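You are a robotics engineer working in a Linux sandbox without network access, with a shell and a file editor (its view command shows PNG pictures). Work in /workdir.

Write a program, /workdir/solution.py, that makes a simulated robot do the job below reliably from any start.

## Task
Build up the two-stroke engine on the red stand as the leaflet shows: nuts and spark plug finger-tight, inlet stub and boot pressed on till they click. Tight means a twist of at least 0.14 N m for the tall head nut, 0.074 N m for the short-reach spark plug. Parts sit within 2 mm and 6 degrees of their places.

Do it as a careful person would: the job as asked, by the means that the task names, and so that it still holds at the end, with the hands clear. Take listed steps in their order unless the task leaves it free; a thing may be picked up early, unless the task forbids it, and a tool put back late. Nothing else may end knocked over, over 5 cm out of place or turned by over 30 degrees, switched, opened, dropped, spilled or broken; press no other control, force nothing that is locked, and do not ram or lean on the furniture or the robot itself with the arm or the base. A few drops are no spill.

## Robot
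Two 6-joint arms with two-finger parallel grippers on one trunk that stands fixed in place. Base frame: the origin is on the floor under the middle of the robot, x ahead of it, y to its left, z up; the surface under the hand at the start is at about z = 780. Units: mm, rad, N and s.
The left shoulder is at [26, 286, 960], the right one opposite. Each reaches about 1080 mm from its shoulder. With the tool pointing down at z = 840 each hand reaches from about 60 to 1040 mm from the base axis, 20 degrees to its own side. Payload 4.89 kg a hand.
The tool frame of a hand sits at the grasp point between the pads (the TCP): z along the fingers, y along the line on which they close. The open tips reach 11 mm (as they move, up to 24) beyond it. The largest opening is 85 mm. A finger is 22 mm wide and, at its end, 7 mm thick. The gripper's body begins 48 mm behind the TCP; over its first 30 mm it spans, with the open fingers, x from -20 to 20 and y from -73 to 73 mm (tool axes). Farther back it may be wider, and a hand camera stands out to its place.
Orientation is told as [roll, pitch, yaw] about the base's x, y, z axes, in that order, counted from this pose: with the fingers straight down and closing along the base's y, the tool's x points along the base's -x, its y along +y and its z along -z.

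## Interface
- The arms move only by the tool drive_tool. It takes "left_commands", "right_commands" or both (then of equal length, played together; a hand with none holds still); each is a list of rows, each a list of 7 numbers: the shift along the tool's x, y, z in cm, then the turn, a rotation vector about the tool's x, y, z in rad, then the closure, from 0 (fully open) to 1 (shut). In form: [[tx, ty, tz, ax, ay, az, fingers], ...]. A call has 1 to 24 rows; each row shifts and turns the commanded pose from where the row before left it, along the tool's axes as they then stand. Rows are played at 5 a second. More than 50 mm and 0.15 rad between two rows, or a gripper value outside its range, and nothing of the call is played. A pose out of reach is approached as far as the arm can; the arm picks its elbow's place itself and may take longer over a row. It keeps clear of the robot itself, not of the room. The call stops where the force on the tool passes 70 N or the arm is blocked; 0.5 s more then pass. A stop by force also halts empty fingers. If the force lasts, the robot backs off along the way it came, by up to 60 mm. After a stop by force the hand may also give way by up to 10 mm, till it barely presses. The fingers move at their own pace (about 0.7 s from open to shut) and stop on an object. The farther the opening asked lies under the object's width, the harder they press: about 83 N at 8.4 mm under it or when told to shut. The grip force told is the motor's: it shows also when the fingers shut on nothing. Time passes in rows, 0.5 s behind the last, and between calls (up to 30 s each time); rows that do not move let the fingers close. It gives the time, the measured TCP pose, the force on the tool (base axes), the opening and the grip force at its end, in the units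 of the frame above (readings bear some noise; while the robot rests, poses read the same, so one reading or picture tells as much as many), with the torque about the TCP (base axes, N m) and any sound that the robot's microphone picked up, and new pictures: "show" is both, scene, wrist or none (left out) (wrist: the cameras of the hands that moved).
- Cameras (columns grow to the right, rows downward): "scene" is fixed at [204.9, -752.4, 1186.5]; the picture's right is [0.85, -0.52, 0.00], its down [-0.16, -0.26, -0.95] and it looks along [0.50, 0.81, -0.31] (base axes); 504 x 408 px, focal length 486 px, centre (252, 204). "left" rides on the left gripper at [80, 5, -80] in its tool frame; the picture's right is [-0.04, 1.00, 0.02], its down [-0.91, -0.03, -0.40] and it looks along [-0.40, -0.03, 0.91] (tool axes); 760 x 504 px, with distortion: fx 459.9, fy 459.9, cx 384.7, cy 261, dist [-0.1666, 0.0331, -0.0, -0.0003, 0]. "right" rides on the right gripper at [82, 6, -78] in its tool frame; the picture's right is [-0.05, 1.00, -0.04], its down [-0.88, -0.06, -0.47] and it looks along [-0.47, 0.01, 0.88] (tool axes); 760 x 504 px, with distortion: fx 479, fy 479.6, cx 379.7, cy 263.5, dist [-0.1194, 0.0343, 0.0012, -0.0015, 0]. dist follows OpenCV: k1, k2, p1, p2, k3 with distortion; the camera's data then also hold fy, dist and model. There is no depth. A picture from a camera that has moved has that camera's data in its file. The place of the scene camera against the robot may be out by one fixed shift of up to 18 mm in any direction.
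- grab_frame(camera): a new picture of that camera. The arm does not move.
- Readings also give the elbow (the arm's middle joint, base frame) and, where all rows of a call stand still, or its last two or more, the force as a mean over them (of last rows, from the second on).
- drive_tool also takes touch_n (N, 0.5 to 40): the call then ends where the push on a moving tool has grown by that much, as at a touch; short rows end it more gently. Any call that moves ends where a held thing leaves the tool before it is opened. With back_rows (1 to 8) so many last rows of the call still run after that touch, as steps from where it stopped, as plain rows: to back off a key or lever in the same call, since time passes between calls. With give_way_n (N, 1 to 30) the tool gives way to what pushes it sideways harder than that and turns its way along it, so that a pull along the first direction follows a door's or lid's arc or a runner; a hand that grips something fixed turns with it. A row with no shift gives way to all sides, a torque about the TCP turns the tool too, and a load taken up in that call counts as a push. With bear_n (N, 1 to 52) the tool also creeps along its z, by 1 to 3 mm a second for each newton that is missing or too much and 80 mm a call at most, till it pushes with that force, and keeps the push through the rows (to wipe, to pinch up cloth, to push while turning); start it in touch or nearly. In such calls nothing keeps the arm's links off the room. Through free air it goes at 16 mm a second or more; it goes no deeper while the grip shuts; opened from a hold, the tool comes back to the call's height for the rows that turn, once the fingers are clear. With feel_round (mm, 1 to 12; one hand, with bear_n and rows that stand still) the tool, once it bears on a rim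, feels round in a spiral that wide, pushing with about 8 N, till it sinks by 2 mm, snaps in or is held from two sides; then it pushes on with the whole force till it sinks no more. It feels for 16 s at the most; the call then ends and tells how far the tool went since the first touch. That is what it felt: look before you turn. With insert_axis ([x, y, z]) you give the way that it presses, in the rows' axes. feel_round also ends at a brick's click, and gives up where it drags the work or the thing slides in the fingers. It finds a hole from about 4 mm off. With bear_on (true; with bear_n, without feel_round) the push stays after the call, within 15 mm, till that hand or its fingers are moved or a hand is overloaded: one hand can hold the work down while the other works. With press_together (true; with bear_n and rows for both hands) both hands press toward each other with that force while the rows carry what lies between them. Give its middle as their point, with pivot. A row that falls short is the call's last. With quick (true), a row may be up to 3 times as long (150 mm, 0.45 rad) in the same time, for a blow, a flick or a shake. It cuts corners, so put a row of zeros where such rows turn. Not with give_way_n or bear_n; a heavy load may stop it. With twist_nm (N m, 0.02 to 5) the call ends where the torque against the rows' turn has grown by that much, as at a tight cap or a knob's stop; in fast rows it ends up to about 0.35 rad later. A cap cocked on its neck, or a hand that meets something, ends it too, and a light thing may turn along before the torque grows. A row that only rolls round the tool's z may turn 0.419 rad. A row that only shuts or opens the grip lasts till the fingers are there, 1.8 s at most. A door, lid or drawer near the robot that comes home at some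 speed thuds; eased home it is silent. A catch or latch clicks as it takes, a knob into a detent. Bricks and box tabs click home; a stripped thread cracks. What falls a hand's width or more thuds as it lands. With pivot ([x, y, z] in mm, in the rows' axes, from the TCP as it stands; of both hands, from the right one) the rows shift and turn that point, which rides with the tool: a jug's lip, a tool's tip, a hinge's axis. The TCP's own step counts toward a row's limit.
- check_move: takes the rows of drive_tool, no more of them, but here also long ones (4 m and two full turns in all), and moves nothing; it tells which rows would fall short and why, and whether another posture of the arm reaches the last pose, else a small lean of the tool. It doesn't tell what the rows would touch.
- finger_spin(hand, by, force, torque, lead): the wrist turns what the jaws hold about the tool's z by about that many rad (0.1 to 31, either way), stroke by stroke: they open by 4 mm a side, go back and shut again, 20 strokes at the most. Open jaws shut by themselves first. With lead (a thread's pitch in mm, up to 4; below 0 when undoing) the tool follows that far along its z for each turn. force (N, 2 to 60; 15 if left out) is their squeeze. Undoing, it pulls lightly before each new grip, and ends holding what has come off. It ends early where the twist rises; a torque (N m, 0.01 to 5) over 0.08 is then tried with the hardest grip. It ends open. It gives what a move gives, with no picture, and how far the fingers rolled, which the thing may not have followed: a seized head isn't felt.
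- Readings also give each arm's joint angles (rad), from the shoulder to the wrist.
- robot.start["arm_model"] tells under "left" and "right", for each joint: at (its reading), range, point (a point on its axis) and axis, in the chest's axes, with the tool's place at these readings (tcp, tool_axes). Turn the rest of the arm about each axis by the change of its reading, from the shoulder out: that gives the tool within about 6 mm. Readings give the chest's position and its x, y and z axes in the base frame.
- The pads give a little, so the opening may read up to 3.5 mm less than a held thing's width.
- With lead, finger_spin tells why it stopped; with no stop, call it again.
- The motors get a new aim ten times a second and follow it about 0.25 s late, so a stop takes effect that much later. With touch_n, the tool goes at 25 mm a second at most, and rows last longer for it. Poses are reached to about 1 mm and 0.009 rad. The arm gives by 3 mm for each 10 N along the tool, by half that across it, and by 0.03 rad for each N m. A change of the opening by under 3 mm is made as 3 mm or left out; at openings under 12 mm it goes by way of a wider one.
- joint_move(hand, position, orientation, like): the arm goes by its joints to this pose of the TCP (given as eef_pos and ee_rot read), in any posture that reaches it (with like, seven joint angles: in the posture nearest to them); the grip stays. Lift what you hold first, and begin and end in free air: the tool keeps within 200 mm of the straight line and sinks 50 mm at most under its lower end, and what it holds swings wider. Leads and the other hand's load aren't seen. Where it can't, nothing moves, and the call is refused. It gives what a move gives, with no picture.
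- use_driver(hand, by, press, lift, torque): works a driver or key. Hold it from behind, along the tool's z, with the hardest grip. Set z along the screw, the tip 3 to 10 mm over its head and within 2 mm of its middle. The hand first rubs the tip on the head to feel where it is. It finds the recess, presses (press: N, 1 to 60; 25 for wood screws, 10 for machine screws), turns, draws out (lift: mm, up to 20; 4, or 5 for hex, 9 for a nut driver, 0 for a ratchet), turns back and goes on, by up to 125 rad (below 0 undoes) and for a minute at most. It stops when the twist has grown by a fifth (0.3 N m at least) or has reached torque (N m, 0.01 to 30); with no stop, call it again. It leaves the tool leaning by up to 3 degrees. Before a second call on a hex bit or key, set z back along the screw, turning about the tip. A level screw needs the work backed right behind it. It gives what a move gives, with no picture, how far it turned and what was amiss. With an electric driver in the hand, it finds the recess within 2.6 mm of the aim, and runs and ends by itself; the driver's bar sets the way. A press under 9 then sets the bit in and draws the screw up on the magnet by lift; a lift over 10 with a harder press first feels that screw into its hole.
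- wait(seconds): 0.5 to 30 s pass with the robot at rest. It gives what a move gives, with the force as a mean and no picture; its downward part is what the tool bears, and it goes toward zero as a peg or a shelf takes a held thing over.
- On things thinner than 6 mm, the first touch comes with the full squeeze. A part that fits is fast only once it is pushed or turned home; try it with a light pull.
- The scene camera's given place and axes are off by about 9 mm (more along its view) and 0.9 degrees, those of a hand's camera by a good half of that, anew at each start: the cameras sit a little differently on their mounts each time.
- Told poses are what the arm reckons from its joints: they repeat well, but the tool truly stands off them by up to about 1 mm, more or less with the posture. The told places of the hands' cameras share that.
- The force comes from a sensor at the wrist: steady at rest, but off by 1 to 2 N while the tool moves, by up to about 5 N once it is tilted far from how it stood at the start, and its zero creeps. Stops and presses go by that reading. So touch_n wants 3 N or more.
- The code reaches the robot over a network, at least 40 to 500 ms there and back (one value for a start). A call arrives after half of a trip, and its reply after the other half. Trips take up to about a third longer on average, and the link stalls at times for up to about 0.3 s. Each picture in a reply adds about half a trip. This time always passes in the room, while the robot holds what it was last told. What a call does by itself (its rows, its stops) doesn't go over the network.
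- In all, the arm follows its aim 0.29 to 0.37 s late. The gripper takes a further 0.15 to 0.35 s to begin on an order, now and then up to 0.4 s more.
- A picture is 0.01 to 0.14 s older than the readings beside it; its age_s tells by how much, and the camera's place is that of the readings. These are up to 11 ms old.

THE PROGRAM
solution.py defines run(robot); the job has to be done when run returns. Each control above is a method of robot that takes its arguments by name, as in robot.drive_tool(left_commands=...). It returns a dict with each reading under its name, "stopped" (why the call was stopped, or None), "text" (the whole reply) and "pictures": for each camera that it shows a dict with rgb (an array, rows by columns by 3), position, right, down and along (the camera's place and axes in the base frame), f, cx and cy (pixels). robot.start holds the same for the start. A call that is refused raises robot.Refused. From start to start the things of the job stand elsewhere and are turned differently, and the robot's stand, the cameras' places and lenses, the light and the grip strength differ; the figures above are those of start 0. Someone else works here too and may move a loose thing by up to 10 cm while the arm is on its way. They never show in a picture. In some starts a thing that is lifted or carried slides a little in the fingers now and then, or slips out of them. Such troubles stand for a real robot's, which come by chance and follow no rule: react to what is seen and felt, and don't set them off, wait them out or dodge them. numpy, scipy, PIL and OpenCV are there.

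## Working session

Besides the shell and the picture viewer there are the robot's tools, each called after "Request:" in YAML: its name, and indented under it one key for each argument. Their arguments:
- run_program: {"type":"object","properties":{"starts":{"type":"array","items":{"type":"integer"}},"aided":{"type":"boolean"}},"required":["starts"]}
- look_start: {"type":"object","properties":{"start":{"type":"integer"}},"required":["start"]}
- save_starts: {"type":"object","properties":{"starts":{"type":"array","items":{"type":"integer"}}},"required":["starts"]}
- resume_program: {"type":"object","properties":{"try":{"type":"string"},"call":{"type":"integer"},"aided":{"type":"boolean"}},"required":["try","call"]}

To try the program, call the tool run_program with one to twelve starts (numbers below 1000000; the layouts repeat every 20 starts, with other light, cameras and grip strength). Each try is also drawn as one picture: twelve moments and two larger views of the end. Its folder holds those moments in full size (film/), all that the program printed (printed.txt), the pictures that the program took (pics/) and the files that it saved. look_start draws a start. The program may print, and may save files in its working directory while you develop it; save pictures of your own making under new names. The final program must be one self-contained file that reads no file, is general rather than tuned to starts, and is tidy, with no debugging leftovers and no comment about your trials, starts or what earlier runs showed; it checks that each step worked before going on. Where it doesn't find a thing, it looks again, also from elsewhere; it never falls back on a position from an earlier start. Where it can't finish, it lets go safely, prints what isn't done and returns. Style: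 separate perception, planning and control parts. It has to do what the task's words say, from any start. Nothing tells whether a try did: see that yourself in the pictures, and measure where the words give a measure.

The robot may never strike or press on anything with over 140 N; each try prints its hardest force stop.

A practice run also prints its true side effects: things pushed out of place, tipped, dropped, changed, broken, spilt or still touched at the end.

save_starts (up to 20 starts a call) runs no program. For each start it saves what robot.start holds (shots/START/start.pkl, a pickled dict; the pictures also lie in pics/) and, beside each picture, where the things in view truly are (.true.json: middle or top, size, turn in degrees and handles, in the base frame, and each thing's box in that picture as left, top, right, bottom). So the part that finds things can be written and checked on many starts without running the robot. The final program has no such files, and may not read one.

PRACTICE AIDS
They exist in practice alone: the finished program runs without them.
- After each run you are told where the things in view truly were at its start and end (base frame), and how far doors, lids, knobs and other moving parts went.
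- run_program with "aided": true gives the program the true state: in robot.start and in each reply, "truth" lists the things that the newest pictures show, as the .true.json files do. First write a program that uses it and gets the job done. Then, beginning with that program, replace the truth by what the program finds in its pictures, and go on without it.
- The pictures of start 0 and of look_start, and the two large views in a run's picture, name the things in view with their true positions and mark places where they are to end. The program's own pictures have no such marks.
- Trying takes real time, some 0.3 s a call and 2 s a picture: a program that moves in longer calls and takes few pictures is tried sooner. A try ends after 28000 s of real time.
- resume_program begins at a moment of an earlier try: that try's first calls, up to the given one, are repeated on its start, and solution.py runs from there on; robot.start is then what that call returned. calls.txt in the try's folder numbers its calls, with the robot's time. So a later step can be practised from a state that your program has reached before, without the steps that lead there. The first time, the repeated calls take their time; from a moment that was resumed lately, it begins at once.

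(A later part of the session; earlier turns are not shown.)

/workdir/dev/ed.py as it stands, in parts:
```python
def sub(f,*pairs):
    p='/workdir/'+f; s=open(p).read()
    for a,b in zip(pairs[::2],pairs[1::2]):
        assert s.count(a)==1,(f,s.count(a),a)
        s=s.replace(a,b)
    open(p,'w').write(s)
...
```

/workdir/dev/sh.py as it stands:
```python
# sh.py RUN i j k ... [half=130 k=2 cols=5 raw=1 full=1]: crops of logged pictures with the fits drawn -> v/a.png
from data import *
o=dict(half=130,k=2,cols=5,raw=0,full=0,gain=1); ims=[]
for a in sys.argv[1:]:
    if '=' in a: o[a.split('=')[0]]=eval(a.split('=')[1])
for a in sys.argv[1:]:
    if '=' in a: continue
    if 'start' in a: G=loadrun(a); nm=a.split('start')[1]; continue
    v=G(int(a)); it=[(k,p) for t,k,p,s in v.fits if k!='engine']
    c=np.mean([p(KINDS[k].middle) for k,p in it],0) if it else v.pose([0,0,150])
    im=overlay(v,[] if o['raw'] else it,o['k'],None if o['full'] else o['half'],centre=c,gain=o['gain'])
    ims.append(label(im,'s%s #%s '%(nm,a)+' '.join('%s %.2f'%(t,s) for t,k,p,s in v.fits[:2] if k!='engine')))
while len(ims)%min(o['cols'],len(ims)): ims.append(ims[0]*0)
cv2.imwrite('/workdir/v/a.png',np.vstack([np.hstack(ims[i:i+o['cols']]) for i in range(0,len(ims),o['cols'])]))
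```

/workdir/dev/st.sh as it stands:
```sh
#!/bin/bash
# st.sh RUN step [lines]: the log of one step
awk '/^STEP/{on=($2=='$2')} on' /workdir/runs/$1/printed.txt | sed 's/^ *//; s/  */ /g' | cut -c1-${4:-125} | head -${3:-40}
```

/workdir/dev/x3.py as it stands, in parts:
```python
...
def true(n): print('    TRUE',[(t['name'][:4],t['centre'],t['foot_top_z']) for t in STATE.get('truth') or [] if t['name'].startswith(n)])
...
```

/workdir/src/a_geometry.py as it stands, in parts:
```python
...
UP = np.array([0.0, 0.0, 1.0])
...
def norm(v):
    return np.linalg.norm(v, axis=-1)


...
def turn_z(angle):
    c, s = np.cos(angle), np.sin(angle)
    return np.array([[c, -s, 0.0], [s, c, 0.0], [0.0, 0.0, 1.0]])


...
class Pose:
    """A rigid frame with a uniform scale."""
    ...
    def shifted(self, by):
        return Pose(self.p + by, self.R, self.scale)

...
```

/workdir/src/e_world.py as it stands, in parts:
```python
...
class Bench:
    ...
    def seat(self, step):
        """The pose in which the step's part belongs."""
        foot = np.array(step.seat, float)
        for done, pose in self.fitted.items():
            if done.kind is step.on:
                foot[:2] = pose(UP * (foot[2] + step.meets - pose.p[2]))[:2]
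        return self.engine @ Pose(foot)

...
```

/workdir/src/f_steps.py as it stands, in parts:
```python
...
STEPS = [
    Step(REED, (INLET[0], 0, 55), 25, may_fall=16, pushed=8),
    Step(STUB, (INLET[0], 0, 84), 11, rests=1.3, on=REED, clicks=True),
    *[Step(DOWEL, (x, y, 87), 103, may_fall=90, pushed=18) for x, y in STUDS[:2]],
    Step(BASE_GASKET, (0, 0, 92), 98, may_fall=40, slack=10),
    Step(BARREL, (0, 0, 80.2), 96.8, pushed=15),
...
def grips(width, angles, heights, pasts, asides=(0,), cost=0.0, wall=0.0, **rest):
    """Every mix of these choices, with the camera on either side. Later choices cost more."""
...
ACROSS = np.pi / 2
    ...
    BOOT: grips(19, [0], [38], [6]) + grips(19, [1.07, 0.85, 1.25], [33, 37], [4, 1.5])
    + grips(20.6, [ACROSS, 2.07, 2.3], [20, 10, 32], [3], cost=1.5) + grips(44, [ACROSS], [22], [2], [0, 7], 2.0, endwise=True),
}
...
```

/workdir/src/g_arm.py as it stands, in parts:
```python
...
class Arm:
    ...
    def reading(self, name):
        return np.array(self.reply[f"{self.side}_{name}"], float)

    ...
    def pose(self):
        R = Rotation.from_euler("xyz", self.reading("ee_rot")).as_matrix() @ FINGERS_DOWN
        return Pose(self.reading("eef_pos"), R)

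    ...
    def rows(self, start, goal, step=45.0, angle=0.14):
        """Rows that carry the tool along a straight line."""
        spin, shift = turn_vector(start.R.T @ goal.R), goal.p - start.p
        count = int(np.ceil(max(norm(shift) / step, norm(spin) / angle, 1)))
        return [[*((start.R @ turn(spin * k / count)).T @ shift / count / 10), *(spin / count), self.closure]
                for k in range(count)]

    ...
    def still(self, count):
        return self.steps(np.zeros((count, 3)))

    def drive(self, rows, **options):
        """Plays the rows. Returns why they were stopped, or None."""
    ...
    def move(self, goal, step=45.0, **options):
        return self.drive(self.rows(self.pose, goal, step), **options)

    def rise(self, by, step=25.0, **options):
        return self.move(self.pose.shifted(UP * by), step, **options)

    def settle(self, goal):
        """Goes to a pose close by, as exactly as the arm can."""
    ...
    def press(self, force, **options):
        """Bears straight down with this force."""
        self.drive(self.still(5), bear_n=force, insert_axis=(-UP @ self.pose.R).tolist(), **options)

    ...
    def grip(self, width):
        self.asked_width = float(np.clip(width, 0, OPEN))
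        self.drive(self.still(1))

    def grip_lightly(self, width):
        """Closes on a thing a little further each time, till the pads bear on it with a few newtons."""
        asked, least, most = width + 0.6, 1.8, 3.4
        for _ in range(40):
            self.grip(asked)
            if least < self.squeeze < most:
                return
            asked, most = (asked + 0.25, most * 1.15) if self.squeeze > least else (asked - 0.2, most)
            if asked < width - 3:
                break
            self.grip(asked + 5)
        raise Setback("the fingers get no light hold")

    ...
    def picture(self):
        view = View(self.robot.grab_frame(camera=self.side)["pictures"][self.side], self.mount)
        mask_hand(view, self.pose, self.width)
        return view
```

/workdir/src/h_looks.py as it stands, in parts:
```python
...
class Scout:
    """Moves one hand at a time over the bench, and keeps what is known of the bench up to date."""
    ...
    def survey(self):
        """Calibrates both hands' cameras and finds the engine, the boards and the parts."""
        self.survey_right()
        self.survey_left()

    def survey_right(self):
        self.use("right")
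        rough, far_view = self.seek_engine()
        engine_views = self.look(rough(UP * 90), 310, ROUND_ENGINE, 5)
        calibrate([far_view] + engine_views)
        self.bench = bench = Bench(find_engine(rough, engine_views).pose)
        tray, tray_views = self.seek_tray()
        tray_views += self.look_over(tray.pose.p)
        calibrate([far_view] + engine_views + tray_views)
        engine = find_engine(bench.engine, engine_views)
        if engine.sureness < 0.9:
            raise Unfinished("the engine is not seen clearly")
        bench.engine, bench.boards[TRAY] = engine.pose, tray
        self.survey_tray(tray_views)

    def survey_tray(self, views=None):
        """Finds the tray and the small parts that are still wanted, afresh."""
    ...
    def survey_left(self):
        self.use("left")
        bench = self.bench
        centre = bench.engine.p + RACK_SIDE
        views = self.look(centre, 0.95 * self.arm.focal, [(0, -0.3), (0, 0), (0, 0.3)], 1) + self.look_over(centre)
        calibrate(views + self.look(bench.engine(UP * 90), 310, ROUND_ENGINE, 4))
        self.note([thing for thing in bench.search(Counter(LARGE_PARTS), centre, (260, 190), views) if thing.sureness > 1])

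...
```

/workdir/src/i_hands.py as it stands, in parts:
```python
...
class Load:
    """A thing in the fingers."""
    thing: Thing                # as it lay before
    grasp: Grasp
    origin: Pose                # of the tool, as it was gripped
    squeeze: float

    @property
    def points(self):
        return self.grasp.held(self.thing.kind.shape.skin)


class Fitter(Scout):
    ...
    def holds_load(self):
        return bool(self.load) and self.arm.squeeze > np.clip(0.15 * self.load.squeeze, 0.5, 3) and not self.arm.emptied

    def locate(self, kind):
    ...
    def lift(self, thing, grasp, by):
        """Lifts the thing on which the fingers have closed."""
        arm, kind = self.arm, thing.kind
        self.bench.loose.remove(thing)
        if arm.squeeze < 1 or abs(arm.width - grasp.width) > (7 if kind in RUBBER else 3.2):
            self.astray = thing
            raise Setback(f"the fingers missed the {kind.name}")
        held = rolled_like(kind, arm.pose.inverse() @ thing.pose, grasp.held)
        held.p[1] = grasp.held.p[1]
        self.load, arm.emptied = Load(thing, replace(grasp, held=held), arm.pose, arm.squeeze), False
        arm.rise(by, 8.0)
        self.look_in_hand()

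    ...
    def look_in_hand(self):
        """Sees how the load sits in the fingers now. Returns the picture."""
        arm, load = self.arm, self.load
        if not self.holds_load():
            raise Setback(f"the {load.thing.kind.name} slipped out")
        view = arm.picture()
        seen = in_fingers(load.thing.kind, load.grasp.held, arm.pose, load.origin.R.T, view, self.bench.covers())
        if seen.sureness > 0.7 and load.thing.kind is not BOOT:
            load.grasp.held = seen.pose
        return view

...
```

```bash
cd /workdir && dev/st.sh 035_start205 8 70 130; dev/st.sh 035_start204 17 12 130;  dev/st.sh 035_start214 17 12 130
```

```text
STEP 8 washer t 664 call 308 real 1406
plan seat [ 515. -240. 803.] 1.3/0.3 a0.00 h0 p2 s0 open 8.0 fall 8.2
again #72 0.71 [-0.09 -0.27 0. ] 0 deg
680 to4 d[-0.3 0.2 -5.2] F[-0.2 -0.6 -0.1] Tz0.03 w21.6/0 
681 to4 d[0. 0.1 0.1] F[-0.4 -0.4 0.6] Tz0.03 w21.6/0 
682 to4 d[ 0.4 -0.9 -1.3] F[-0.9 -0.2 -0.1] Tz0.03 w21.6/0 
hand #73 0.65 [-0.03 0.15 -0. ] [-0. 0. 0.] w14.0/78
hand #74 0.62 [ 0.03 0.01 -2.27] [ 0.2 0.2 -0. ] w14.0/78
follow 0.41 [-0.42 -0.14 -0. ] -0.13
696 to4.5 d[ 0.5 -0.7 -1.7] F[-1.2 -0.3 0.7] Tz0.01 w14.0/77 STOP 
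698 be8 d[-0.2 0.3 -0.1] F[-1.4 -0.8 8.4] Tz0.01 w14.0/77 
715 be8,fe3.5 d[-2.1 -1.9 0.1] F[ 0.9 -2.5 7.7] Tz0.05 w14.0/77 
lower aim [ 0.05 -0.05] left 11.1 meets 10.9 fall 8.9
hand #75 0.68 [-0.11 0.17 -0. ] [-0. -0. 0.] w14.0/77
hand #76 0.65 [ 0.44 0.12 -0. ] [-0. 0. 0.] w14.0/78
follow 0.42 [-0.06 0.06 -0. ] -0.11
725 to4.5 d[-0.3 -0.1 -2. ] F[-1.4 -0.6 0.3] Tz0.01 w14.0/78 STOP 
727 be8 d[0. 0.1 0. ] F[-2.2 -1. 8.1] Tz0.00 w14.0/78 
744 be8,fe3.5 d[ 1.5 -2.3 0.2] F[1. 1.4 6.8] Tz0.01 w14.0/78 
lower aim [ 0.09 -0.08] left 11.1 meets 10.9 fall 8.9
hand #77 0.64 [-0.1 -0.14 0. ] [ 0. -0. -0.] w14.0/78
hand #78 0.63 [ 0.04 0.14 -0. ] [-0. 0. 0.] w14.0/78
follow 0.42 [ 0.01 -0.12 -0. ] 0.24
751 to4.5 d[ 0.6 0.5 -1.6] F[-0.9 -0.4 1. ] Tz0.02 w14.0/77 STOP 
753 be8 d[ 0. 0.1 -0.1] F[-1.6 -1.2 8.2] Tz0.01 w14.0/77 
770 be8,fe3.5 d[-1.6 -1.4 0.2] F[ 0.8 -2.8 7.2] Tz0.05 w14.0/78 
lower aim [-0.06 -0.13] left 11.3 meets 10.9 fall 8.9
hand #79 0.70 [ 0.12 -0.11 -0. ] [ 0. 0. -0.] w14.0/78
the washer does not go on
784 to4 d[ -0.1 1.8 -28.6] F[-0.4 -0.6 0.6] Tz0.01 w14.0/78 STOP 
follow 0.52 [-0.36 0.07 -0. ] 0.66
seat #81 0.46 [ 0.32 -0.27 0.21] y-0.9 t0.0
plan seat [ 515. -240. 803.] 1.3/0.3 a0.00 h0 p2 s0 open 8.0 fall 8.2
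again #82 0.69 [-0.08 1.41 0. ] 0 deg
805 to4 d[-0.1 -0.7 -7.5] F[-0.5 -1. 0.1] Tz0.01 w22.4/0 
hand #83 0.61 [ 0.04 0.34 -0. ] [-0. 0. -0.] w14.0/77
hand #84 0.64 [-0.01 0.13 -0. ] [-0. 0. -0.] w14.0/78
follow 0.40 [-0.24 -0.2 -0. ] -0.11
820 to4.5 d[ 0.4 0.2 -3.3] F[-0.2 -0.7 0.3] Tz0.01 w14.0/78 STOP 
822 be8 d[ 0.1 0. -1.4] F[2.4 1.4 6.3] Tz0.02 w14.0/78 
823 to4.5 d[0. 0. 0.] F[2. 1.3 7.2] Tz-0.01 w14.0/78 
lower aim [-0.07 -0.26] left 8.6 meets 10.9 fall 8.7
hand #85 0.60 [ 0.02 -0.1 0. ] [ 0. -0. 0.] w14.0/78
follow 0.52 [ 0.26 0.42 -0. ] 0.17
seat #87 0.57 [0.03 0.42 0.22] y-1.0 t0.0
washer: on
STEP 17 boot t 1920 call 803 real 5283
plan DETOUR boot [ 556. -309. 799.] 4.3/2.1 a1.57 h22 p2 s0 E open 8.0 fall 0.0
again #130 0.68 [ 2.71 -2.2 0. ] 1 deg
1938 to4 d[ 0.2 -0.2 -15.7] F[ 0.4 -0.8 -0.2] Tz-0.01 w54.3/0 
the fingers missed the boot
search bo67
plan DETOUR boot [ 559. -311. 799.] 5.5/3.3 a2.07 h10 p3 s0 open 8.0 fall 0.0
again #135 0.56 [ 0.31 -0.57 0. ] 0 deg
1990 to4 d[ -0.3 0. -19.3] F[ 0.3 -0.5 -0.1] Tz0.00 w30.0/0 
1991 to4 d[-0.2 0.2 -1.1] F[-0.2 0.1 -0.2] Tz-0.02 w30.0/0 
hand #136 0.29 [0.02 0.04 5.31] [-0.1 2.3 -0.1] w15.6/6
2010 to4 d[ 0.4 0.1 -24.3] F[ 0.6 -1.1 0.1] Tz0.07 w15.6/6 STOP 
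STEP 17 boot t 2071 call 828 real 5446
plan DETOUR boot [ 523. -344. 806.] 4.1/2.0 a1.57 h22 p2 s0 E open 8.0 fall 0.0
again #131 0.69 [-0.86 0.88 0. ] 0 deg
2089 to4 d[ -0.6 -0.2 -15.1] F[ 1.1 -0.1 0.1] Tz0.02 w50.3/0 
the fingers missed the boot
search bo69
plan DETOUR boot [ 522. -343. 806.] 4.3/2.1 a1.57 h10 p3 s0 open 8.0 fall 0.0
again #136 0.62 [-0.32 -0.03 0. ] 0 deg
2140 to4 d[ -1. 0.2 -15.2] F[ 1.1 -0.1 0. ] Tz0.02 w27.5/0 
2142 to4 d[ 0.7 -0.1 -0.8] F[ 1.1 -0.2 -0.1] Tz0.01 w27.5/0 
hand #137 0.27 [-0.19 0.07 -0. ] [-0. 0. 0.] w15.1/3
2160 to4 d[ 0.1 0. -24.5] F[ 0.9 -0.2 -0.3] Tz0.00 w15.1/2 STOP 
```

```bash
cd /workdir/dev && python3 sh.py 035_start205 74 75 77 84 85 86 half=170 k=3 cols=3
```

```text
(no output)
```

View /workdir/v/a.png

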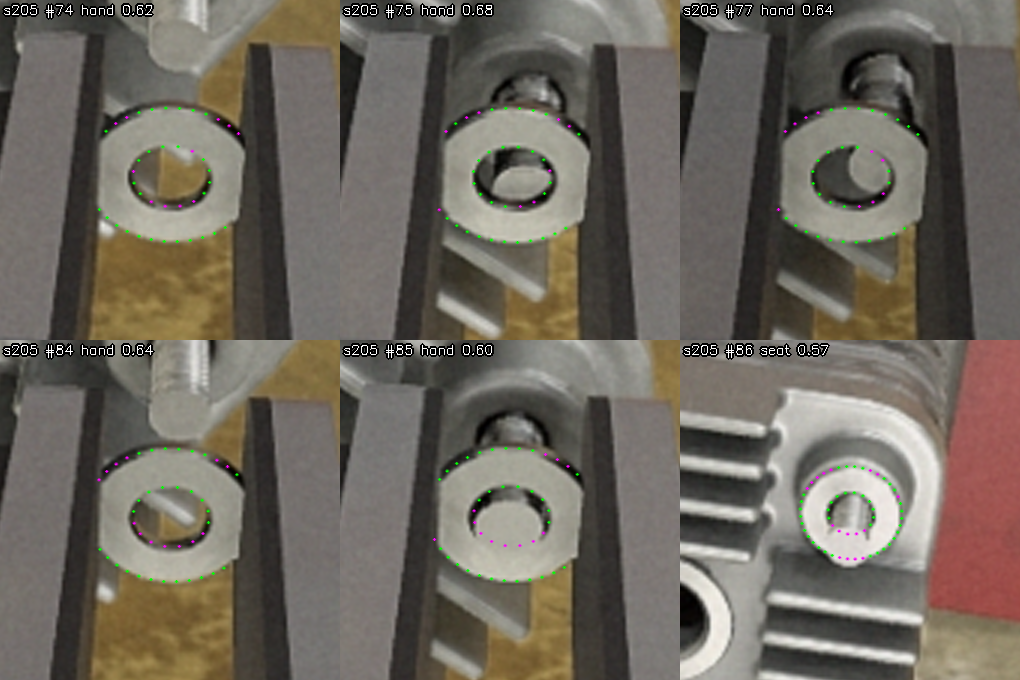

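```bash
cd /workdir && dev/st.sh 035_start211 4 40 110; dev/st.sh 035_start207 1 30 110;  dev/st.sh 035_start215 15 26 110
```

```text
STEP 4 base gasket t 435 call 187 real 1062
plan seat [498. 129. 809.] 1.2/0.0 a0.00 h0 p3.2 s0 open 8.0 fall 3.1
again #46 0.73 [-0.42 0.14 0. ] 0 deg
450 to4 d[ 0.8 -0.3 -6.5] F[-0.3 0.3 0.1] Tz0.03 w81.3/0 
light w 72.7 asked 72.0 reads 72.9 f 7.7
levels 72.5:4.2 72.8:0.9 72.2:7.1 72.4:0.9 72.2:1.1 72.0:7.0 72.3:0.9 72.1:7.7 72.3:1.1 71.9:7.2 72.0:7.6 72.2
hand #47 0.67 [ 0.15 -0.03 -0. ] [0. 3.4 0.5] w72.9/8
the base gasket slipped out
follow 0.74 [-0.06 0.4 -0. ] -0.12
seat #49 0.21 [-2.36 -0.75 4.83] y-1.4 t2.3
search ba81
plan seat [493. 128. 809.] 1.2/0.0 a0.00 h0 p3.2 s0 open 8.0 fall 3.1
again #54 0.62 [-0.14 0.17 0. ] 0 deg
561 to4 d[-0.4 0. -7.1] F[ 0. 0.1 -0.5] Tz0.01 w80.7/0 
light w 72.7 asked 72.0 reads 72.9 f 7.5
levels 72.1:7.0 72.4:0.8 72.0:7.3 72.2:0.9 72.0:7.6 72.3:0.9 72.1:7.8 72.3:0.7 71.9:7.1 72.2:1.4 72.0:7.4 72.0
the base gasket slipped out
search ba74
plan seat [493. 129. 811.] 2.2/1.0 a0.00 h0 p3.2 s0 open 8.0 fall 3.1
again #59 0.60 [ 0.7 -0.24 0. ] 0 deg
652 to4 d[ 0.7 0. -6.4] F[ 0. -0.3 -0.1] Tz0.02 w80.7/0 
light w 72.7 asked 71.7 reads 72.3 f 1.9
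levels 71.9:1.8 71.7:1.9
hand #60 0.82 [ 0.37 0.31 -1.61] [-2.4 3.6 0.4] w72.3/2
hand #61 0.70 [-0.66 -0.48 -0.01] [ 0. -0. 0.] w72.3/2
follow 0.76 [-0.15 0.03 -0. ] 0.00
690 to4.5 d[ 0.2 -0.1 -8.3] F[ 0. 0.4 -0.3] Tz0.01 w72.3/2 
693 to4.5 d[ -0.2 0.7 -50.6] F[ 0.3 0.2 -0.4] Tz0.01 w72.3/1 
lower aim [ 0.01 -0.1 ] left 38.1 meets 93.8 fall 37.7
follow 0.75 [ 0.17 0.08 -0. ] -0.04
seat #63 0.72 [-0.56 -0.1 0.48] y-0.2 t1.0
base gasket: on
STEP 1 inlet stub t 194 call 73 real 805
plan seat [ 668. -203. 809.] 0.0/0.0 a0.00 h17 p5 s0 open 8.0 fall 0.0
again #29 0.68 [ 0.21 -0.25 0. ] 0 deg
202 to4 d[ -0.1 0. -21.5] F[-0.1 0.2 0. ] Tz0.02 w38.1/0 
203 to4 d[ 0.1 0. -1. ] F[-0.4 0.3 0.3] Tz0.02 w38.1/0 
207 d[0. 0.1 0.3] F[-0.1 0.5 -0.2] Tz0.01 w26.0/2 the held thing left the tool; the commanded pose is now the 
hand #30 0.45 [-0.07 -0.02 -0. ] [0. 0. 0.] w26.0/2
hand #31 0.54 [-0.43 -0.17 -0. ] [-0. 0. 0.] w29.9/20
follow 0.63 [ 0.26 -0.05 0. ] -0.08
222 to4.5 d[ 0. -0.6 -8.2] F[ 0.3 0.2 -0.2] Tz0.01 w29.9/20 
223 to4.5 d[-0.4 0. -3.7] F[-0.5 0.2 0.7] Tz0.01 w29.9/20 
lower aim [ 0.25 -0.17] left -0.4 meets 9.5 fall 0.0
232 to5 d[ -0.3 -0.2 -15.5] F[0.3 0.5 1.1] Tz0.01 w19.2/0 STOP 
233 be20 d[ 0.4 0.3 -0.2] F[-2. -0.6 19.8] Tz0.01 w19.6/0 
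235 be38 d[ 0.1 0.3 -0.3] F[-4.5 -1.4 38.6] Tz0.00 w20.4/3 
237 be52 d[-0.4 0.4 -0.9] F[-7. -2.5 50.3] Tz-0.01 w20.7/4 heard: snap
240 d[ 0.6 -1.2 25.5] F[-0.3 0.3 -0.3] Tz-0.01 w19.2/0 the held thing left the tool; the commanded pose is now
follow 0.74 [-0.12 -0.09 0. ] 0.10
seat #33 0.73 [ 0.99 -0.28 0.29] y-1.5 t0.8
inlet stub: on
STEP 15 nut t 1472 call 614 real 4132
plan DETOUR nut [ 690. -241. 802.] 5.4/2.7 a1.57 h10 p-2.5 s0 E open 8.0 fall 0.0
again #105 0.70 [-4.31 1.48 -0.02] 30 deg
the nut has moved
plan seat [ 686. -239. 802.] 3.3/3.3 a1.07 h15.5 p1.5 s0 open 4.0 fall 0.0
again #106 0.53 [0.58 0.23 0.02] 2 deg
1493 to4 d[ -0.2 1.1 -15.4] F[0. 0.1 1.7] Tz0.01 w18.1/0 
hand #107 0.61 [0.76 0.11 0.44] [ 0. -0. -0.] w13.7/44
hand #108 0.67 [0.34 0.02 0.2 ] [ 0. 0. -0.] w13.7/44
follow 0.32 [-0.05 0.16 -0. ] -0.04
1513 to4.5 d[-1.1 -2.6 -4.5] F[-3.8 -3.2 2.8] Tz-0.27 w2.1/3 STOP 
1516 be8 d[ 0.2 -0.1 -0.2] F[-5.5 -5.3 7.5] Tz-0.29 w2.1/3 
1521 be8,fe3.5 d[-2.9 -2.7 -6.2] F[ 0.5 2.2 -0.2] Tz-0.25 w4.4/0 the held thing left the tool; the commanded p
1523 to4.5 d[-0.1 0. 2. ] F[0.4 2.2 0. ] Tz-0.25 w4.4/0 
lower aim [-0.07 -0.05] left -1.1 meets 4.5 fall 0.0
the nut slipped out
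follow 0.57 [ 3.28 2.17 -0. ] -0.90
seat #110 0.67 [0.82 0.52 6.62] y44.2 t0.1
1550 to6 d[ -0.2 0. -15.8] F[-0.2 0.2 0. ] Tz0.00 w20.3/0 
1557 tw0.12 d[ 0.2 -0.5 -0.9] F[ 1.4 -3.7 0.1] Tz0.03 w12.0/25 
1576 tw0.12 d[ 0.5 -0.4 -1. ] F[ 0.2 -3.2 1.8] Tz0.01 w12.0/25 
1592 tw0.12 d[-0.1 0.2 -1. ] F[-1.7 -3.8 2.1] Tz0.03 w12.0/25 
1605 tw0.12 d[ 0.4 -0.8 -0.6] F[ 0.4 -2.8 2.2] Tz0.02 w12.0/25 
1621 tw0.12 d[ 0.3 -0.7 -0.6] F[ 0.8 -2.9 0.1] Tz0.00 w12.0/25 
1638 tw0.12 d[ 0.1 -0.1 -0.6] F[-1.5 -3.3 1.6] Tz0.01 w12.0/26 
1652 tw0.12 d[ 0.2 -0.7 -0.8] F[ 2.8 -0.3 -0.3] Tz0.02 w12.0/25 
```

```bash
cd /workdir && dev/st.sh 035_start207 3 70 110 | grep -v "^[0-9]* to4"; dev/st.sh 035_start210 3 70 110 | grep -v "^[0-9]* to4"
```

```text
STEP 3 dowel t 370 call 175 real 1009
search do46
the fingers cannot get at the dowel
search do42
search do45
again #62 0.46 [1.22 7.22 0. ] 2 deg
464 to5 d[ -0.9 -0.2 -14.4] F[-0.9 1. 1.3] Tz0.08 w0.0/25 STOP 
466 be45,be1 d[-0.1 0.2 -0.3] F[-10.5 3.9 43.8] Tz0.13 w0.0/22 
477 to6 d[ -0.2 -0.4 -31.2] F[1.2 0.7 1.7] Tz0.00 w22.4/0 STOP 
482 to5 d[-11.8 1.7 0.7] F[2.4 0.7 0.3] Tz-0.03 w22.4/1 STOP 
the fingers missed the dowel
search do41
search do44
search do41
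search do32
the fingers cannot get at the dowel
search do44
search do41
search do39
the fingers cannot get at the dowel
search do39
search do41
search do38
search do44
the fingers cannot get at the dowel
search do41
search do40
search do44
plan DETOUR dowel [ 712. -274. 810.] 9.4/1.6 a1.57 h9 p1.5 s0 open 8.0 fall 0.0
again #120 0.44 [10.25 -4.09 0. ] 6 deg
the dowel has moved
plan DETOUR dowel [ 723. -278. 810.] 9.4/1.6 a1.57 h9 p1.5 s0 open 8.0 fall 0.0
again #121 0.43 [0.23 3.33 0. ] 0 deg
the fingers missed the dowel
search do35
search do32
search do41
search do33
search do35
search do43
the fingers cannot get at the dowel
search do41
search do40
search do43
search do38
plan DETOUR dowel [ 729. -291. 795.] 30.9/22.9 a-1.57 h9 p1.5 s0 open 8.0 fall 0.0
again #162 0.27 [-7.78 1.5 0. ] 0 deg
again #163 0.39 [ 8.12 -0.88 0. ] 1 deg
the dowel is gone from its place
search do35
search do34
search do40
search do47
plan seat [ 712. -274. 811.] 7.1/2.3 a1.25 h9 p1.5 s0 open 8.0 fall 26.9
again #180 0.42 [11.09 7.03 0. ] 5 deg
the dowel has moved
plan seat [ 723. -267. 811.] 10.0/5.3 a1.25 h9 p1.5 s0 open 8.0 fall 26.9
again #181 0.34 [-0.51 0.58 0. ] 5 deg
the fingers missed the dowel
search do32
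search do31
search do41
search do33
search do37
search do30
search do51
the fingers cannot get at the dowel
Stopped: the dowel could not be taken. Not done: dowel, base gasket, barrel, head gasket, head, washer, washer
STEP 3 dowel t 623 call 227 real 1285
search do36
search do39
search do32
search 
search do38
search do26
search 
search do31
search 
plan seat [ 471. -153. 810.] 0.5/0.0 a0.50 h10.5 p2.5 s4 open 8.0 fall 0.0
again #103 0.08 [ -6.16 -11.57 0. ] 0 deg
again #104 0.04 [-9.74 -2.83 0. ] 0 deg
the dowel is gone from its place
search do28
search do35
search do41
search do32
search 
search 
search 
plan DETOUR dowel [511. -97. 790.] 30.7/22.9 a-1.57 h7 p1 s-7 E open 8.0 fall 0.0
again #133 0.52 [2.51 1.71 0. ] 6 deg
hand #134 0.41 [-0.01 0.01 -1.09] [ 1.3 -0. -1.5] w14.9/30
plan seat [ 470. -384. 783.] 5.5/1.0 a1.25 h9 p1.5 s0 open 8.0 fall 23.5
again #135 0.31 [ 1. -0.27 0. ] 2 deg
again #136 0.54 [ 1.09 -0.13 0. ] 3 deg
the fingers don't get down to the dowel
search bo70 wa87 wa84 wa84 wa82 nu58 nu57 nu55 sp52 nu54
search do41
search do28
search do47
plan DETOUR dowel [ 642. -342. 789.] 10.7/2.4 a1.57 h9 p1.5 s0 open 8.0 fall 0.0
again #153 0.11 [ 5.84 -3.84 0. ] 1 deg
again #154 0.18 [ 7.76 -0.06 0. ] 1 deg
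the dowel is gone from its place
search do34
search do43
search do55
plan seat [ 466. -156. 804.] 0.5/0.0 a0.50 h10.5 p2.5 s4 open 8.0 fall 0.0
again #167 0.09 [-6.3 -4.45 0. ] 0 deg
again #168 0.04 [-5.08 -0.4 0. ] 0 deg
the dowel is gone from its place
search do41
search do29
search do26
search do41
search do31
search do35
search 
search 
plan DETOUR dowel [ 619. -339. 792.] 31.5/23.3 a1.57 h7 p1 s0 E open 4.0 fall 0.0
again #201 0.34 [-11.95 -12.47 0. ] 1 deg
again #202 0.28 [-8.24 2.06 0. ] 1 deg
the dowel is gone from its place
search do23
search do42
search do25
search do27
search 
search do34
plan DETOUR dowel [ 585. -210. 790.] 32.1/23.8 a1.57 h7 p1 s0 E open 4.0 fall 0.0
again #227 0.49 [ 0.84 -3.07 0. ] 1 deg
```

```bash
cd /workdir && for d in runs/021_* runs/023_* runs/026_* runs/035_*; do awk -v d=${d#runs/} '/^STEP/{s=$2} s==4&&/light w/{printf "\n%s w%s a%s r%s f%s:", d,$3,$5,$7,$9} s==4&&/levels/{printf " n=%d", NF-1} s==4&&/hand #/{printf " %s", $NF} s==4&&/slipped|missed|not go/{printf " SLIP"} s==4&&/seat #/{match($0,/[-0-9.]* *\] y.*/); printf " seat %s %s", $3, substr($0,RSTART,RLENGTH)}' $d/printed.txt; done | sed 's/_start/ /' | cut -c1-150; echo; grep -h levels runs/035_*/printed.txt | cut -c1-170
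```

```text
021 0 w71.9 a71.5 r71.5 f2.5: w71.5/3 w71.5/3 seat 0.43 3.71] y1.6 t1.8
021 3 w71.6 a70.6 r71.6 f3.3: w71.6/3 w71.6/3 seat 0.65 0.46] y0.1 t1.3
021 6 w71.5 a71.5 r71.5 f1.5: w71.5/1 w71.5/1 seat 0.52 6.01] y1.0 t1.6
021 7 w74.3 a73.5 r73.9 f3.4: w73.9/4 w73.9/4 seat 0.18 0.11] y0.2 t1.7
021 7 w74.3 a73.8 r73.9 f3.4: w73.9/3 w73.9/4 seat 0.18 0.4 ] y0.1 t1.7
021 7 w74.3 a73.9 r74.2 f2.6: w74.2/2 w74.2/3 seat 0.18 0.5 ] y0.3 t1.8
021 7 w74.3 a73.8 r74.2 f1.5: w74.2/1 w74.2/2 seat 0.18 0.35] y0.2 t1.8
021 8 w81.1 a80.5 r80.8 f3.0: w80.8/2 w80.8/2 seat 0.69 0.38] y-0.1 t0.4
023 12 w71.9 a71.3 r71.7 f2.9: w71.7/2 w71.7/3 seat 0.81 0.81] y-0.5 t0.2 seat 0.19 5.03] y-0.9 t0.7 seat 0.19 2.59] y0.3 t1.2 seat 0.19 2.67] y-0.3 t
026 101 w71.6 a70.8 r71.7 f4.5: n=5 w71.7/5 w71.7/5 seat 0.77 -1.  ] y-0.1 t0.4
026 107 w74.4 a73.6 r74.4 f1.7: n=2 w74.4/2 w74.4/2 seat 0.83 -0.39] y0.0 t0.3
026 113 w70.2 a69.4 r70.6 f4.7: n=8 w70.6/4 w70.6/5 seat 0.84 -0.26] y-0.2 t0.7
026 114 w72.7 a72.5 r72.8 f2.1: n=1 w72.8/2 w72.8/3 seat 0.74 -0.02] y-0.5 t0.3
026 116 w77.5 a76.8 r77.3 f2.4: n=3 w77.3/3 w77.3/3 seat 0.72 0.78] y-0.2 t0.6
026 117 w77.3 a76.5 r77.5 f3.5: n=3 w77.5/3 w77.5/4 seat 0.50 4.05] y1.3 t1.0 seat 0.80 0.36] y-0.6 t0.6
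026 119 w74.1 a73.4 r74.1 f1.9: n=4 w74.1/2 w74.1/2 seat 0.76 1.15] y0.3 t0.1
035 203 w71.4 a70.7 r71.6 f4.3: n=5 w71.6/4 w71.6/4 seat 0.75 1.44] y-0.3 t0.5
035 204 w79.1 a78.4 r79.2 f1.9: n=3 w79.2/3 w79.2/2 seat 0.81 5.31] y-0.2 t7.5 seat 0.78 -0.42] y0.1 t0.4
035 205 w71.3 a70.3 r70.8 f3.9: n=4 w70.8/4 w70.8/4 seat 0.85 10.99] y-0.1 t1.7 seat 0.79 6.28] y0.2 t7.7
035 209 w74.1 a73.6 r74.0 f3.2: n=2 w74.0/3 w74.0/3 seat 0.78 -0.19] y0.5 t0.7
035 211 w72.7 a72.0 r72.9 f7.7: n=13 w72.9/8 SLIP seat 0.21 4.83] y-1.4 t2.3
035 211 w72.7 a72.0 r72.9 f7.5: n=12 SLIP
035 211 w72.7 a71.7 r72.3 f1.9: n=2 w72.3/2 w72.3/2 seat 0.72 0.48] y-0.2 t1.0
035 214 w72.7 a71.9 r72.4 f5.5: n=8 w72.4/4 w72.4/4 seat 0.76 0.87] y-0.2 t1.0
035 215 w74.9 a74.5 r74.9 f2.7: n=1 w74.9/3 w74.9/2 seat 0.75 0.17] y-0.3 t0.5
035 217 w77.5 a76.5 r77.2 f3.2: n=2 w77.2/3 w77.2/4 seat 0.83 10.31] y-0.1 t3.3 seat 0.83 0.13] y-0.4 t0.8
035 218 w76.4 a75.6 r76.2 f3.0: n=2 w76.2/3 w76.2/2 seat 0.82 6.03] y1.1 t8.5 seat 0.80 6.14] y0.3 t7.7

    levels 71.4:1.3 70.6:3.5 70.9:0.6 70.7:4.3 70.7:4.3
    levels 78.3:4.3 78.2:4.1 78.4:1.9
    levels 71.5:0.7 70.5:4.1 70.7:1.5 70.3:3.9
    levels 73.3:4.5 73.6:3.2
    levels 72.5:4.2 72.8:0.9 72.2:7.1 72.4:0.9 72.2:1.1 72.0:7.0 72.3:0.9 72.1:7.7 72.3:1.1 71.9:7.2 72.0:7.6 72.2:0.6 72.0:7.7
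    levels 72.1:7.0 72.4:0.8 72.0:7.3 72.2:0.9 72.0:7.6 72.3:0.9 72.1:7.8 72.3:0.7 71.9:7.1 72.2:1.4 72.0:7.4 72.0:7.5
    levels 71.9:1.8 71.7:1.9
    levels 72.5:1.7 71.9:4.9 71.7:4.9 72.0:1.0 71.8:4.9 72.0:0.9 71.8:5.4 71.9:5.5
    levels 74.5:2.7
    levels 77.3:1.3 76.5:3.2
    levels 75.4:3.9 75.6:3.0
```

```bash
cd /workdir && cat dev/ed.py mk.sh && python3 - <<'EOF'
import json,glob
f=glob.glob('/workdir/shots/0/pics/*right*.true.json')+glob.glob('/workdir/shots/*/pics/*.true.json')
T=json.load(open(f[0])); T=T if isinstance(T,list) else T.get('things',T)
for t in T:
    if 'dowel' in t['name'] or 'crank' in t['name']: print(t)
print([t['name'] for t in T])
EOF
sed -n 1,200p src/f_plan.py | grep -n "def \|class " ; grep -n "def \|class " src/f_room.py src/a_geometry.py src/d_fit.py
```

```text
def sub(f,*pairs):
    p='/workdir/'+f; s=open(p).read()
    for a,b in zip(pairs[::2],pairs[1::2]):
        assert s.count(a)==1,(f,s.count(a),a)
        s=s.replace(a,b)
    open(p,'w').write(s)
def cut(f,a,b,new):
    """replace from the start of a up to (not including) b; b=None: to the end"""
    p='/workdir/'+f; s=open(p).read(); assert s.count(a)==1,(f,s.count(a),a)
    i=s.index(a); j=s.index(b,i+1) if b else len(s)
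    open(p,'w').write(s[:i]+new+s[j:])
#!/bin/bash
# mk.sh            -> the final program;  mk.sh dev/x.py ... -> library + helpers + experiment
cd /workdir
if [ $# = 0 ]; then cat src/*.py > solution.py; else cat src/*.py dev/dbg.py "$@" > solution.py; fi
python3 -m py_compile solution.py
{'name': 'hollow dowel', 'centre': [523.0, -208.0, 795.0], 'size': [9.0, 9.0, 13.0], 'yaw': -127.0, 'tilt': 0, 'foot_top_z': [788.0, 802.0], 'box': [580, 53, 596, 66]}
{'name': 'hollow dowel', 'centre': [731.0, -113.0, 795.0], 'size': [9.0, 9.0, 13.0], 'yaw': -176.0, 'tilt': 0, 'foot_top_z': [788.0, 802.0]}
['reed valve block', 'green base gasket', 'finned cylinder barrel', 'copper head gasket', 'cylinder head', 'hollow dowel', 'head washer', 'hollow dowel', 'head washer', 'head washer', 'head washer', 'rubber inlet stub', 'tall head nut', 'tall head nut', 'tall head nut', 'tall head nut']
9:class Linkage:
12:    def __init__(self, model, chest):
21:    def neutral(self, p, axis):
29:    def roll(self, pose):
32:    def reaches(self, pose):
37:    def drawn_in(self, pose):
42:    def knuckles(self, pose):
51:    def strain(self, pose):
57:    def between(self, start, goal, step):
src/f_room.py:5:class Relief:
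src/f_room.py:8:    def __init__(self, table_z, bodies, centre, cell, known=None, cells=1200):
src/f_room.py:19:    def _fill(self, image, points, value):
src/f_room.py:23:    def heights(self, points, margin=0):
src/f_room.py:34:    def rise(self, points, margin=0):
src/f_room.py:39:def box_points(low, high, spacing):
src/f_room.py:45:def hand_points(width):
src/f_room.py:57:def arm_points(linkage, pose, width):
src/f_room.py:61:def route(linkage, relief, start, goal, width, carried):
src/f_room.py:68:def viewpoints(linkage, relief, camera, target, distance, angles):
src/a_geometry.py:33:def norm(v):
src/a_geometry.py:37:def unit(v):
src/a_geometry.py:42:def turn(vector):
src/a_geometry.py:46:def turn_z(angle):
src/a_geometry.py:51:def turn_y(angle):
src/a_geometry.py:56:def turn_vector(matrix):
src/a_geometry.py:60:def turn_between(a, b):
src/a_geometry.py:66:def wrap(angle, period=2 * np.pi):
src/a_geometry.py:70:def heading(v):
src/a_geometry.py:74:def at_height(p, z):
src/a_geometry.py:78:def tool_axes(yaw, lean=0.0):
src/a_geometry.py:84:class Pose:
src/a_geometry.py:90:    def __call__(self, points):
src/a_geometry.py:93:    def __matmul__(self, other):
src/a_geometry.py:96:    def inverse(self):
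src/a_geometry.py:99:    def shifted(self, by):
src/a_geometry.py:103:    def yaw(self):
src/a_geometry.py:107:    def axis(self):
src/a_geometry.py:111:    def tilt(self):
src/d_fit.py:5:def covered(points, view, covers):
src/d_fit.py:14:def visible_edges(shape, pose, view, covers=()):
src/d_fit.py:24:def edge_offsets(view, pixels, normals, reach):
src/d_fit.py:42:def edge_scores(shape, pose, views, covers=()):
src/d_fit.py:54:def support(shape, pose, views, covers=()):
src/d_fit.py:58:def likeness(kind, pose, views, covers=()):
src/d_fit.py:72:def nudged(pose, x, about):
src/d_fit.py:78:def leeway(shift, spin, size=0.0, axes=np.eye(3)):
src/d_fit.py:83:def fit(shape, guess, views, doubt, covers=(), reaches=(6, 4, 3, 2, 2), about=None):
```

```bash
cd /workdir && python3 - <<'EOF'
import sys; sys.path.insert(0,'dev')
from ed import *
sub('src/i_hands.py',
'''    squeeze: float

    @property''','''    width: float                # opening and grip force at that time
    squeeze: float

    @property''',
'''        return bool(self.load) and self.arm.squeeze > np.clip(0.15 * self.load.squeeze, 0.5, 3) and not self.arm.emptied
''','''        arm, load = self.arm, self.load
        return bool(load) and not arm.emptied and arm.width > load.width - 3.5 and arm.squeeze > np.clip(0.15 * load.squeeze, 0.3, 3)
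''',
'''        if arm.squeeze < 1 or abs''','''        if arm.squeeze < 0.5 or abs''',
'''arm.pose, arm.squeeze), False''','''arm.pose, arm.width, arm.squeeze), False''')
sub('src/g_arm.py',
'''            asked, most = (asked + 0.25, most * 1.15) if self.squeeze > least else (asked - 0.2, most)
''','''            if self.squeeze > least:    # the fingers move in steps, which may be too coarse for so narrow a range
                asked, least, most = asked + 0.25, max(0.75, 0.8 * least), 1.12 * most
            else:
                asked -= 0.2
''')
sub('src/f_steps.py','grips(44, [ACROSS], [22], [2], [0, 7], 2.0, endwise=True)','grips(44, [ACROSS], [22], [2], [0, 7], 8.0, endwise=True)')
sub('src/h_looks.py',
'''        self.survey_right()
        self.survey_left()

    def survey_right(self):
''','''        self.survey_tray(self.survey_right())
        self.survey_left()

    def survey_right(self):
        """Finds the engine and the tray. Returns the pictures of the tray."""
''','''        self.survey_tray(tray_views)
''','''        return tray_views
''')
EOF
cat > dev/x6.py <<'EOF'
STOP_AT=4
Scout.survey_left=lambda f:None
_co=carry_out
def carry_out(f,st):
    if STEPS.index(st)>=2: _co(f,st)
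_lower=Fitter.lower
def lower(f,st,home,meets,fall):
    h=_lower(f,st,home,meets,fall)
    a,b=f.arm,f.bench; seat=b.seat(st)
    if fall>1 or not f.holds_load() or h>5: return h
    def T(tag):
        v=a.picture(); t=[x for x in STATE['truth'] or [] if 'dowel' in x['name'] and norm((x['centre']-seat.p)[:2])<6]
        s='%.1f y%d t%d'%((t[0]['centre'][2]+sum(t[0]['foot_top_z']))/3-seat(UP*7)[2],t[0]['yaw'],t[0]['tilt']) if t else '?'
        print('X %s h%.1f T%s F%s g%.0f'%(tag,a.pose.p[2]-home.p[2],s,a.reading('force').round().astype(int),a.squeeze))
    def twisted(ang):
        R=turn_z(ang); return Pose(seat.p-R@seat.p,R)@a.pose
    def wiggle(force):
        p0,p1,p2=a.pose,twisted(.2),twisted(-.2)
        a.drive(a.rows(p0,p1,45,.07)+a.rows(p1,p2,45,.07)+a.rows(p2,p0,45,.07),bear_n=force,insert_axis=(-UP@a.pose.R).tolist())
    T('std')
    w=f.load.grasp.width
    if STEPS.index(st)==2:
        a.press(32); T('32')
        for k in range(3):
            a.rise(8-(a.pose.p[2]-home.p[2]),4.0); a.move(twisted((-.17,.26,.09)[k])); a.rise(-9,2.0,touch_n=4.5); T('tw%d'%k)
            a.press(18); T('18')
        wiggle(18); T('wig'); a.press(45); T('45')
    else:
        wiggle(18); T('wig')
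        for k in range(2):
            a.rise(25-(a.pose.p[2]-home.p[2]),4.0); a.grip(w+7); a.drive(a.still(3)); T('drop')
            a.settle(home.shifted(UP*4.5)); a.grip(w-9); T('regrip')
            a.press(10); T('10'); a.press(20); T('20')
            if k: wiggle(20); T('wig')
            else: a.press(32); T('32')
    return a.pose.p[2]-home.p[2] if STEPS.index(st)==2 else 0
Fitter.lower=lower
Fitter.press_on=lambda *a:None
EOF
./mk.sh dev/x6.py; (for i in $(seq 400); do free -m | awk '/Mem/{print $3,$7}'; sleep 5; done > /tmp/mem.out 2>&1 &)
```

```text
(no output)
```

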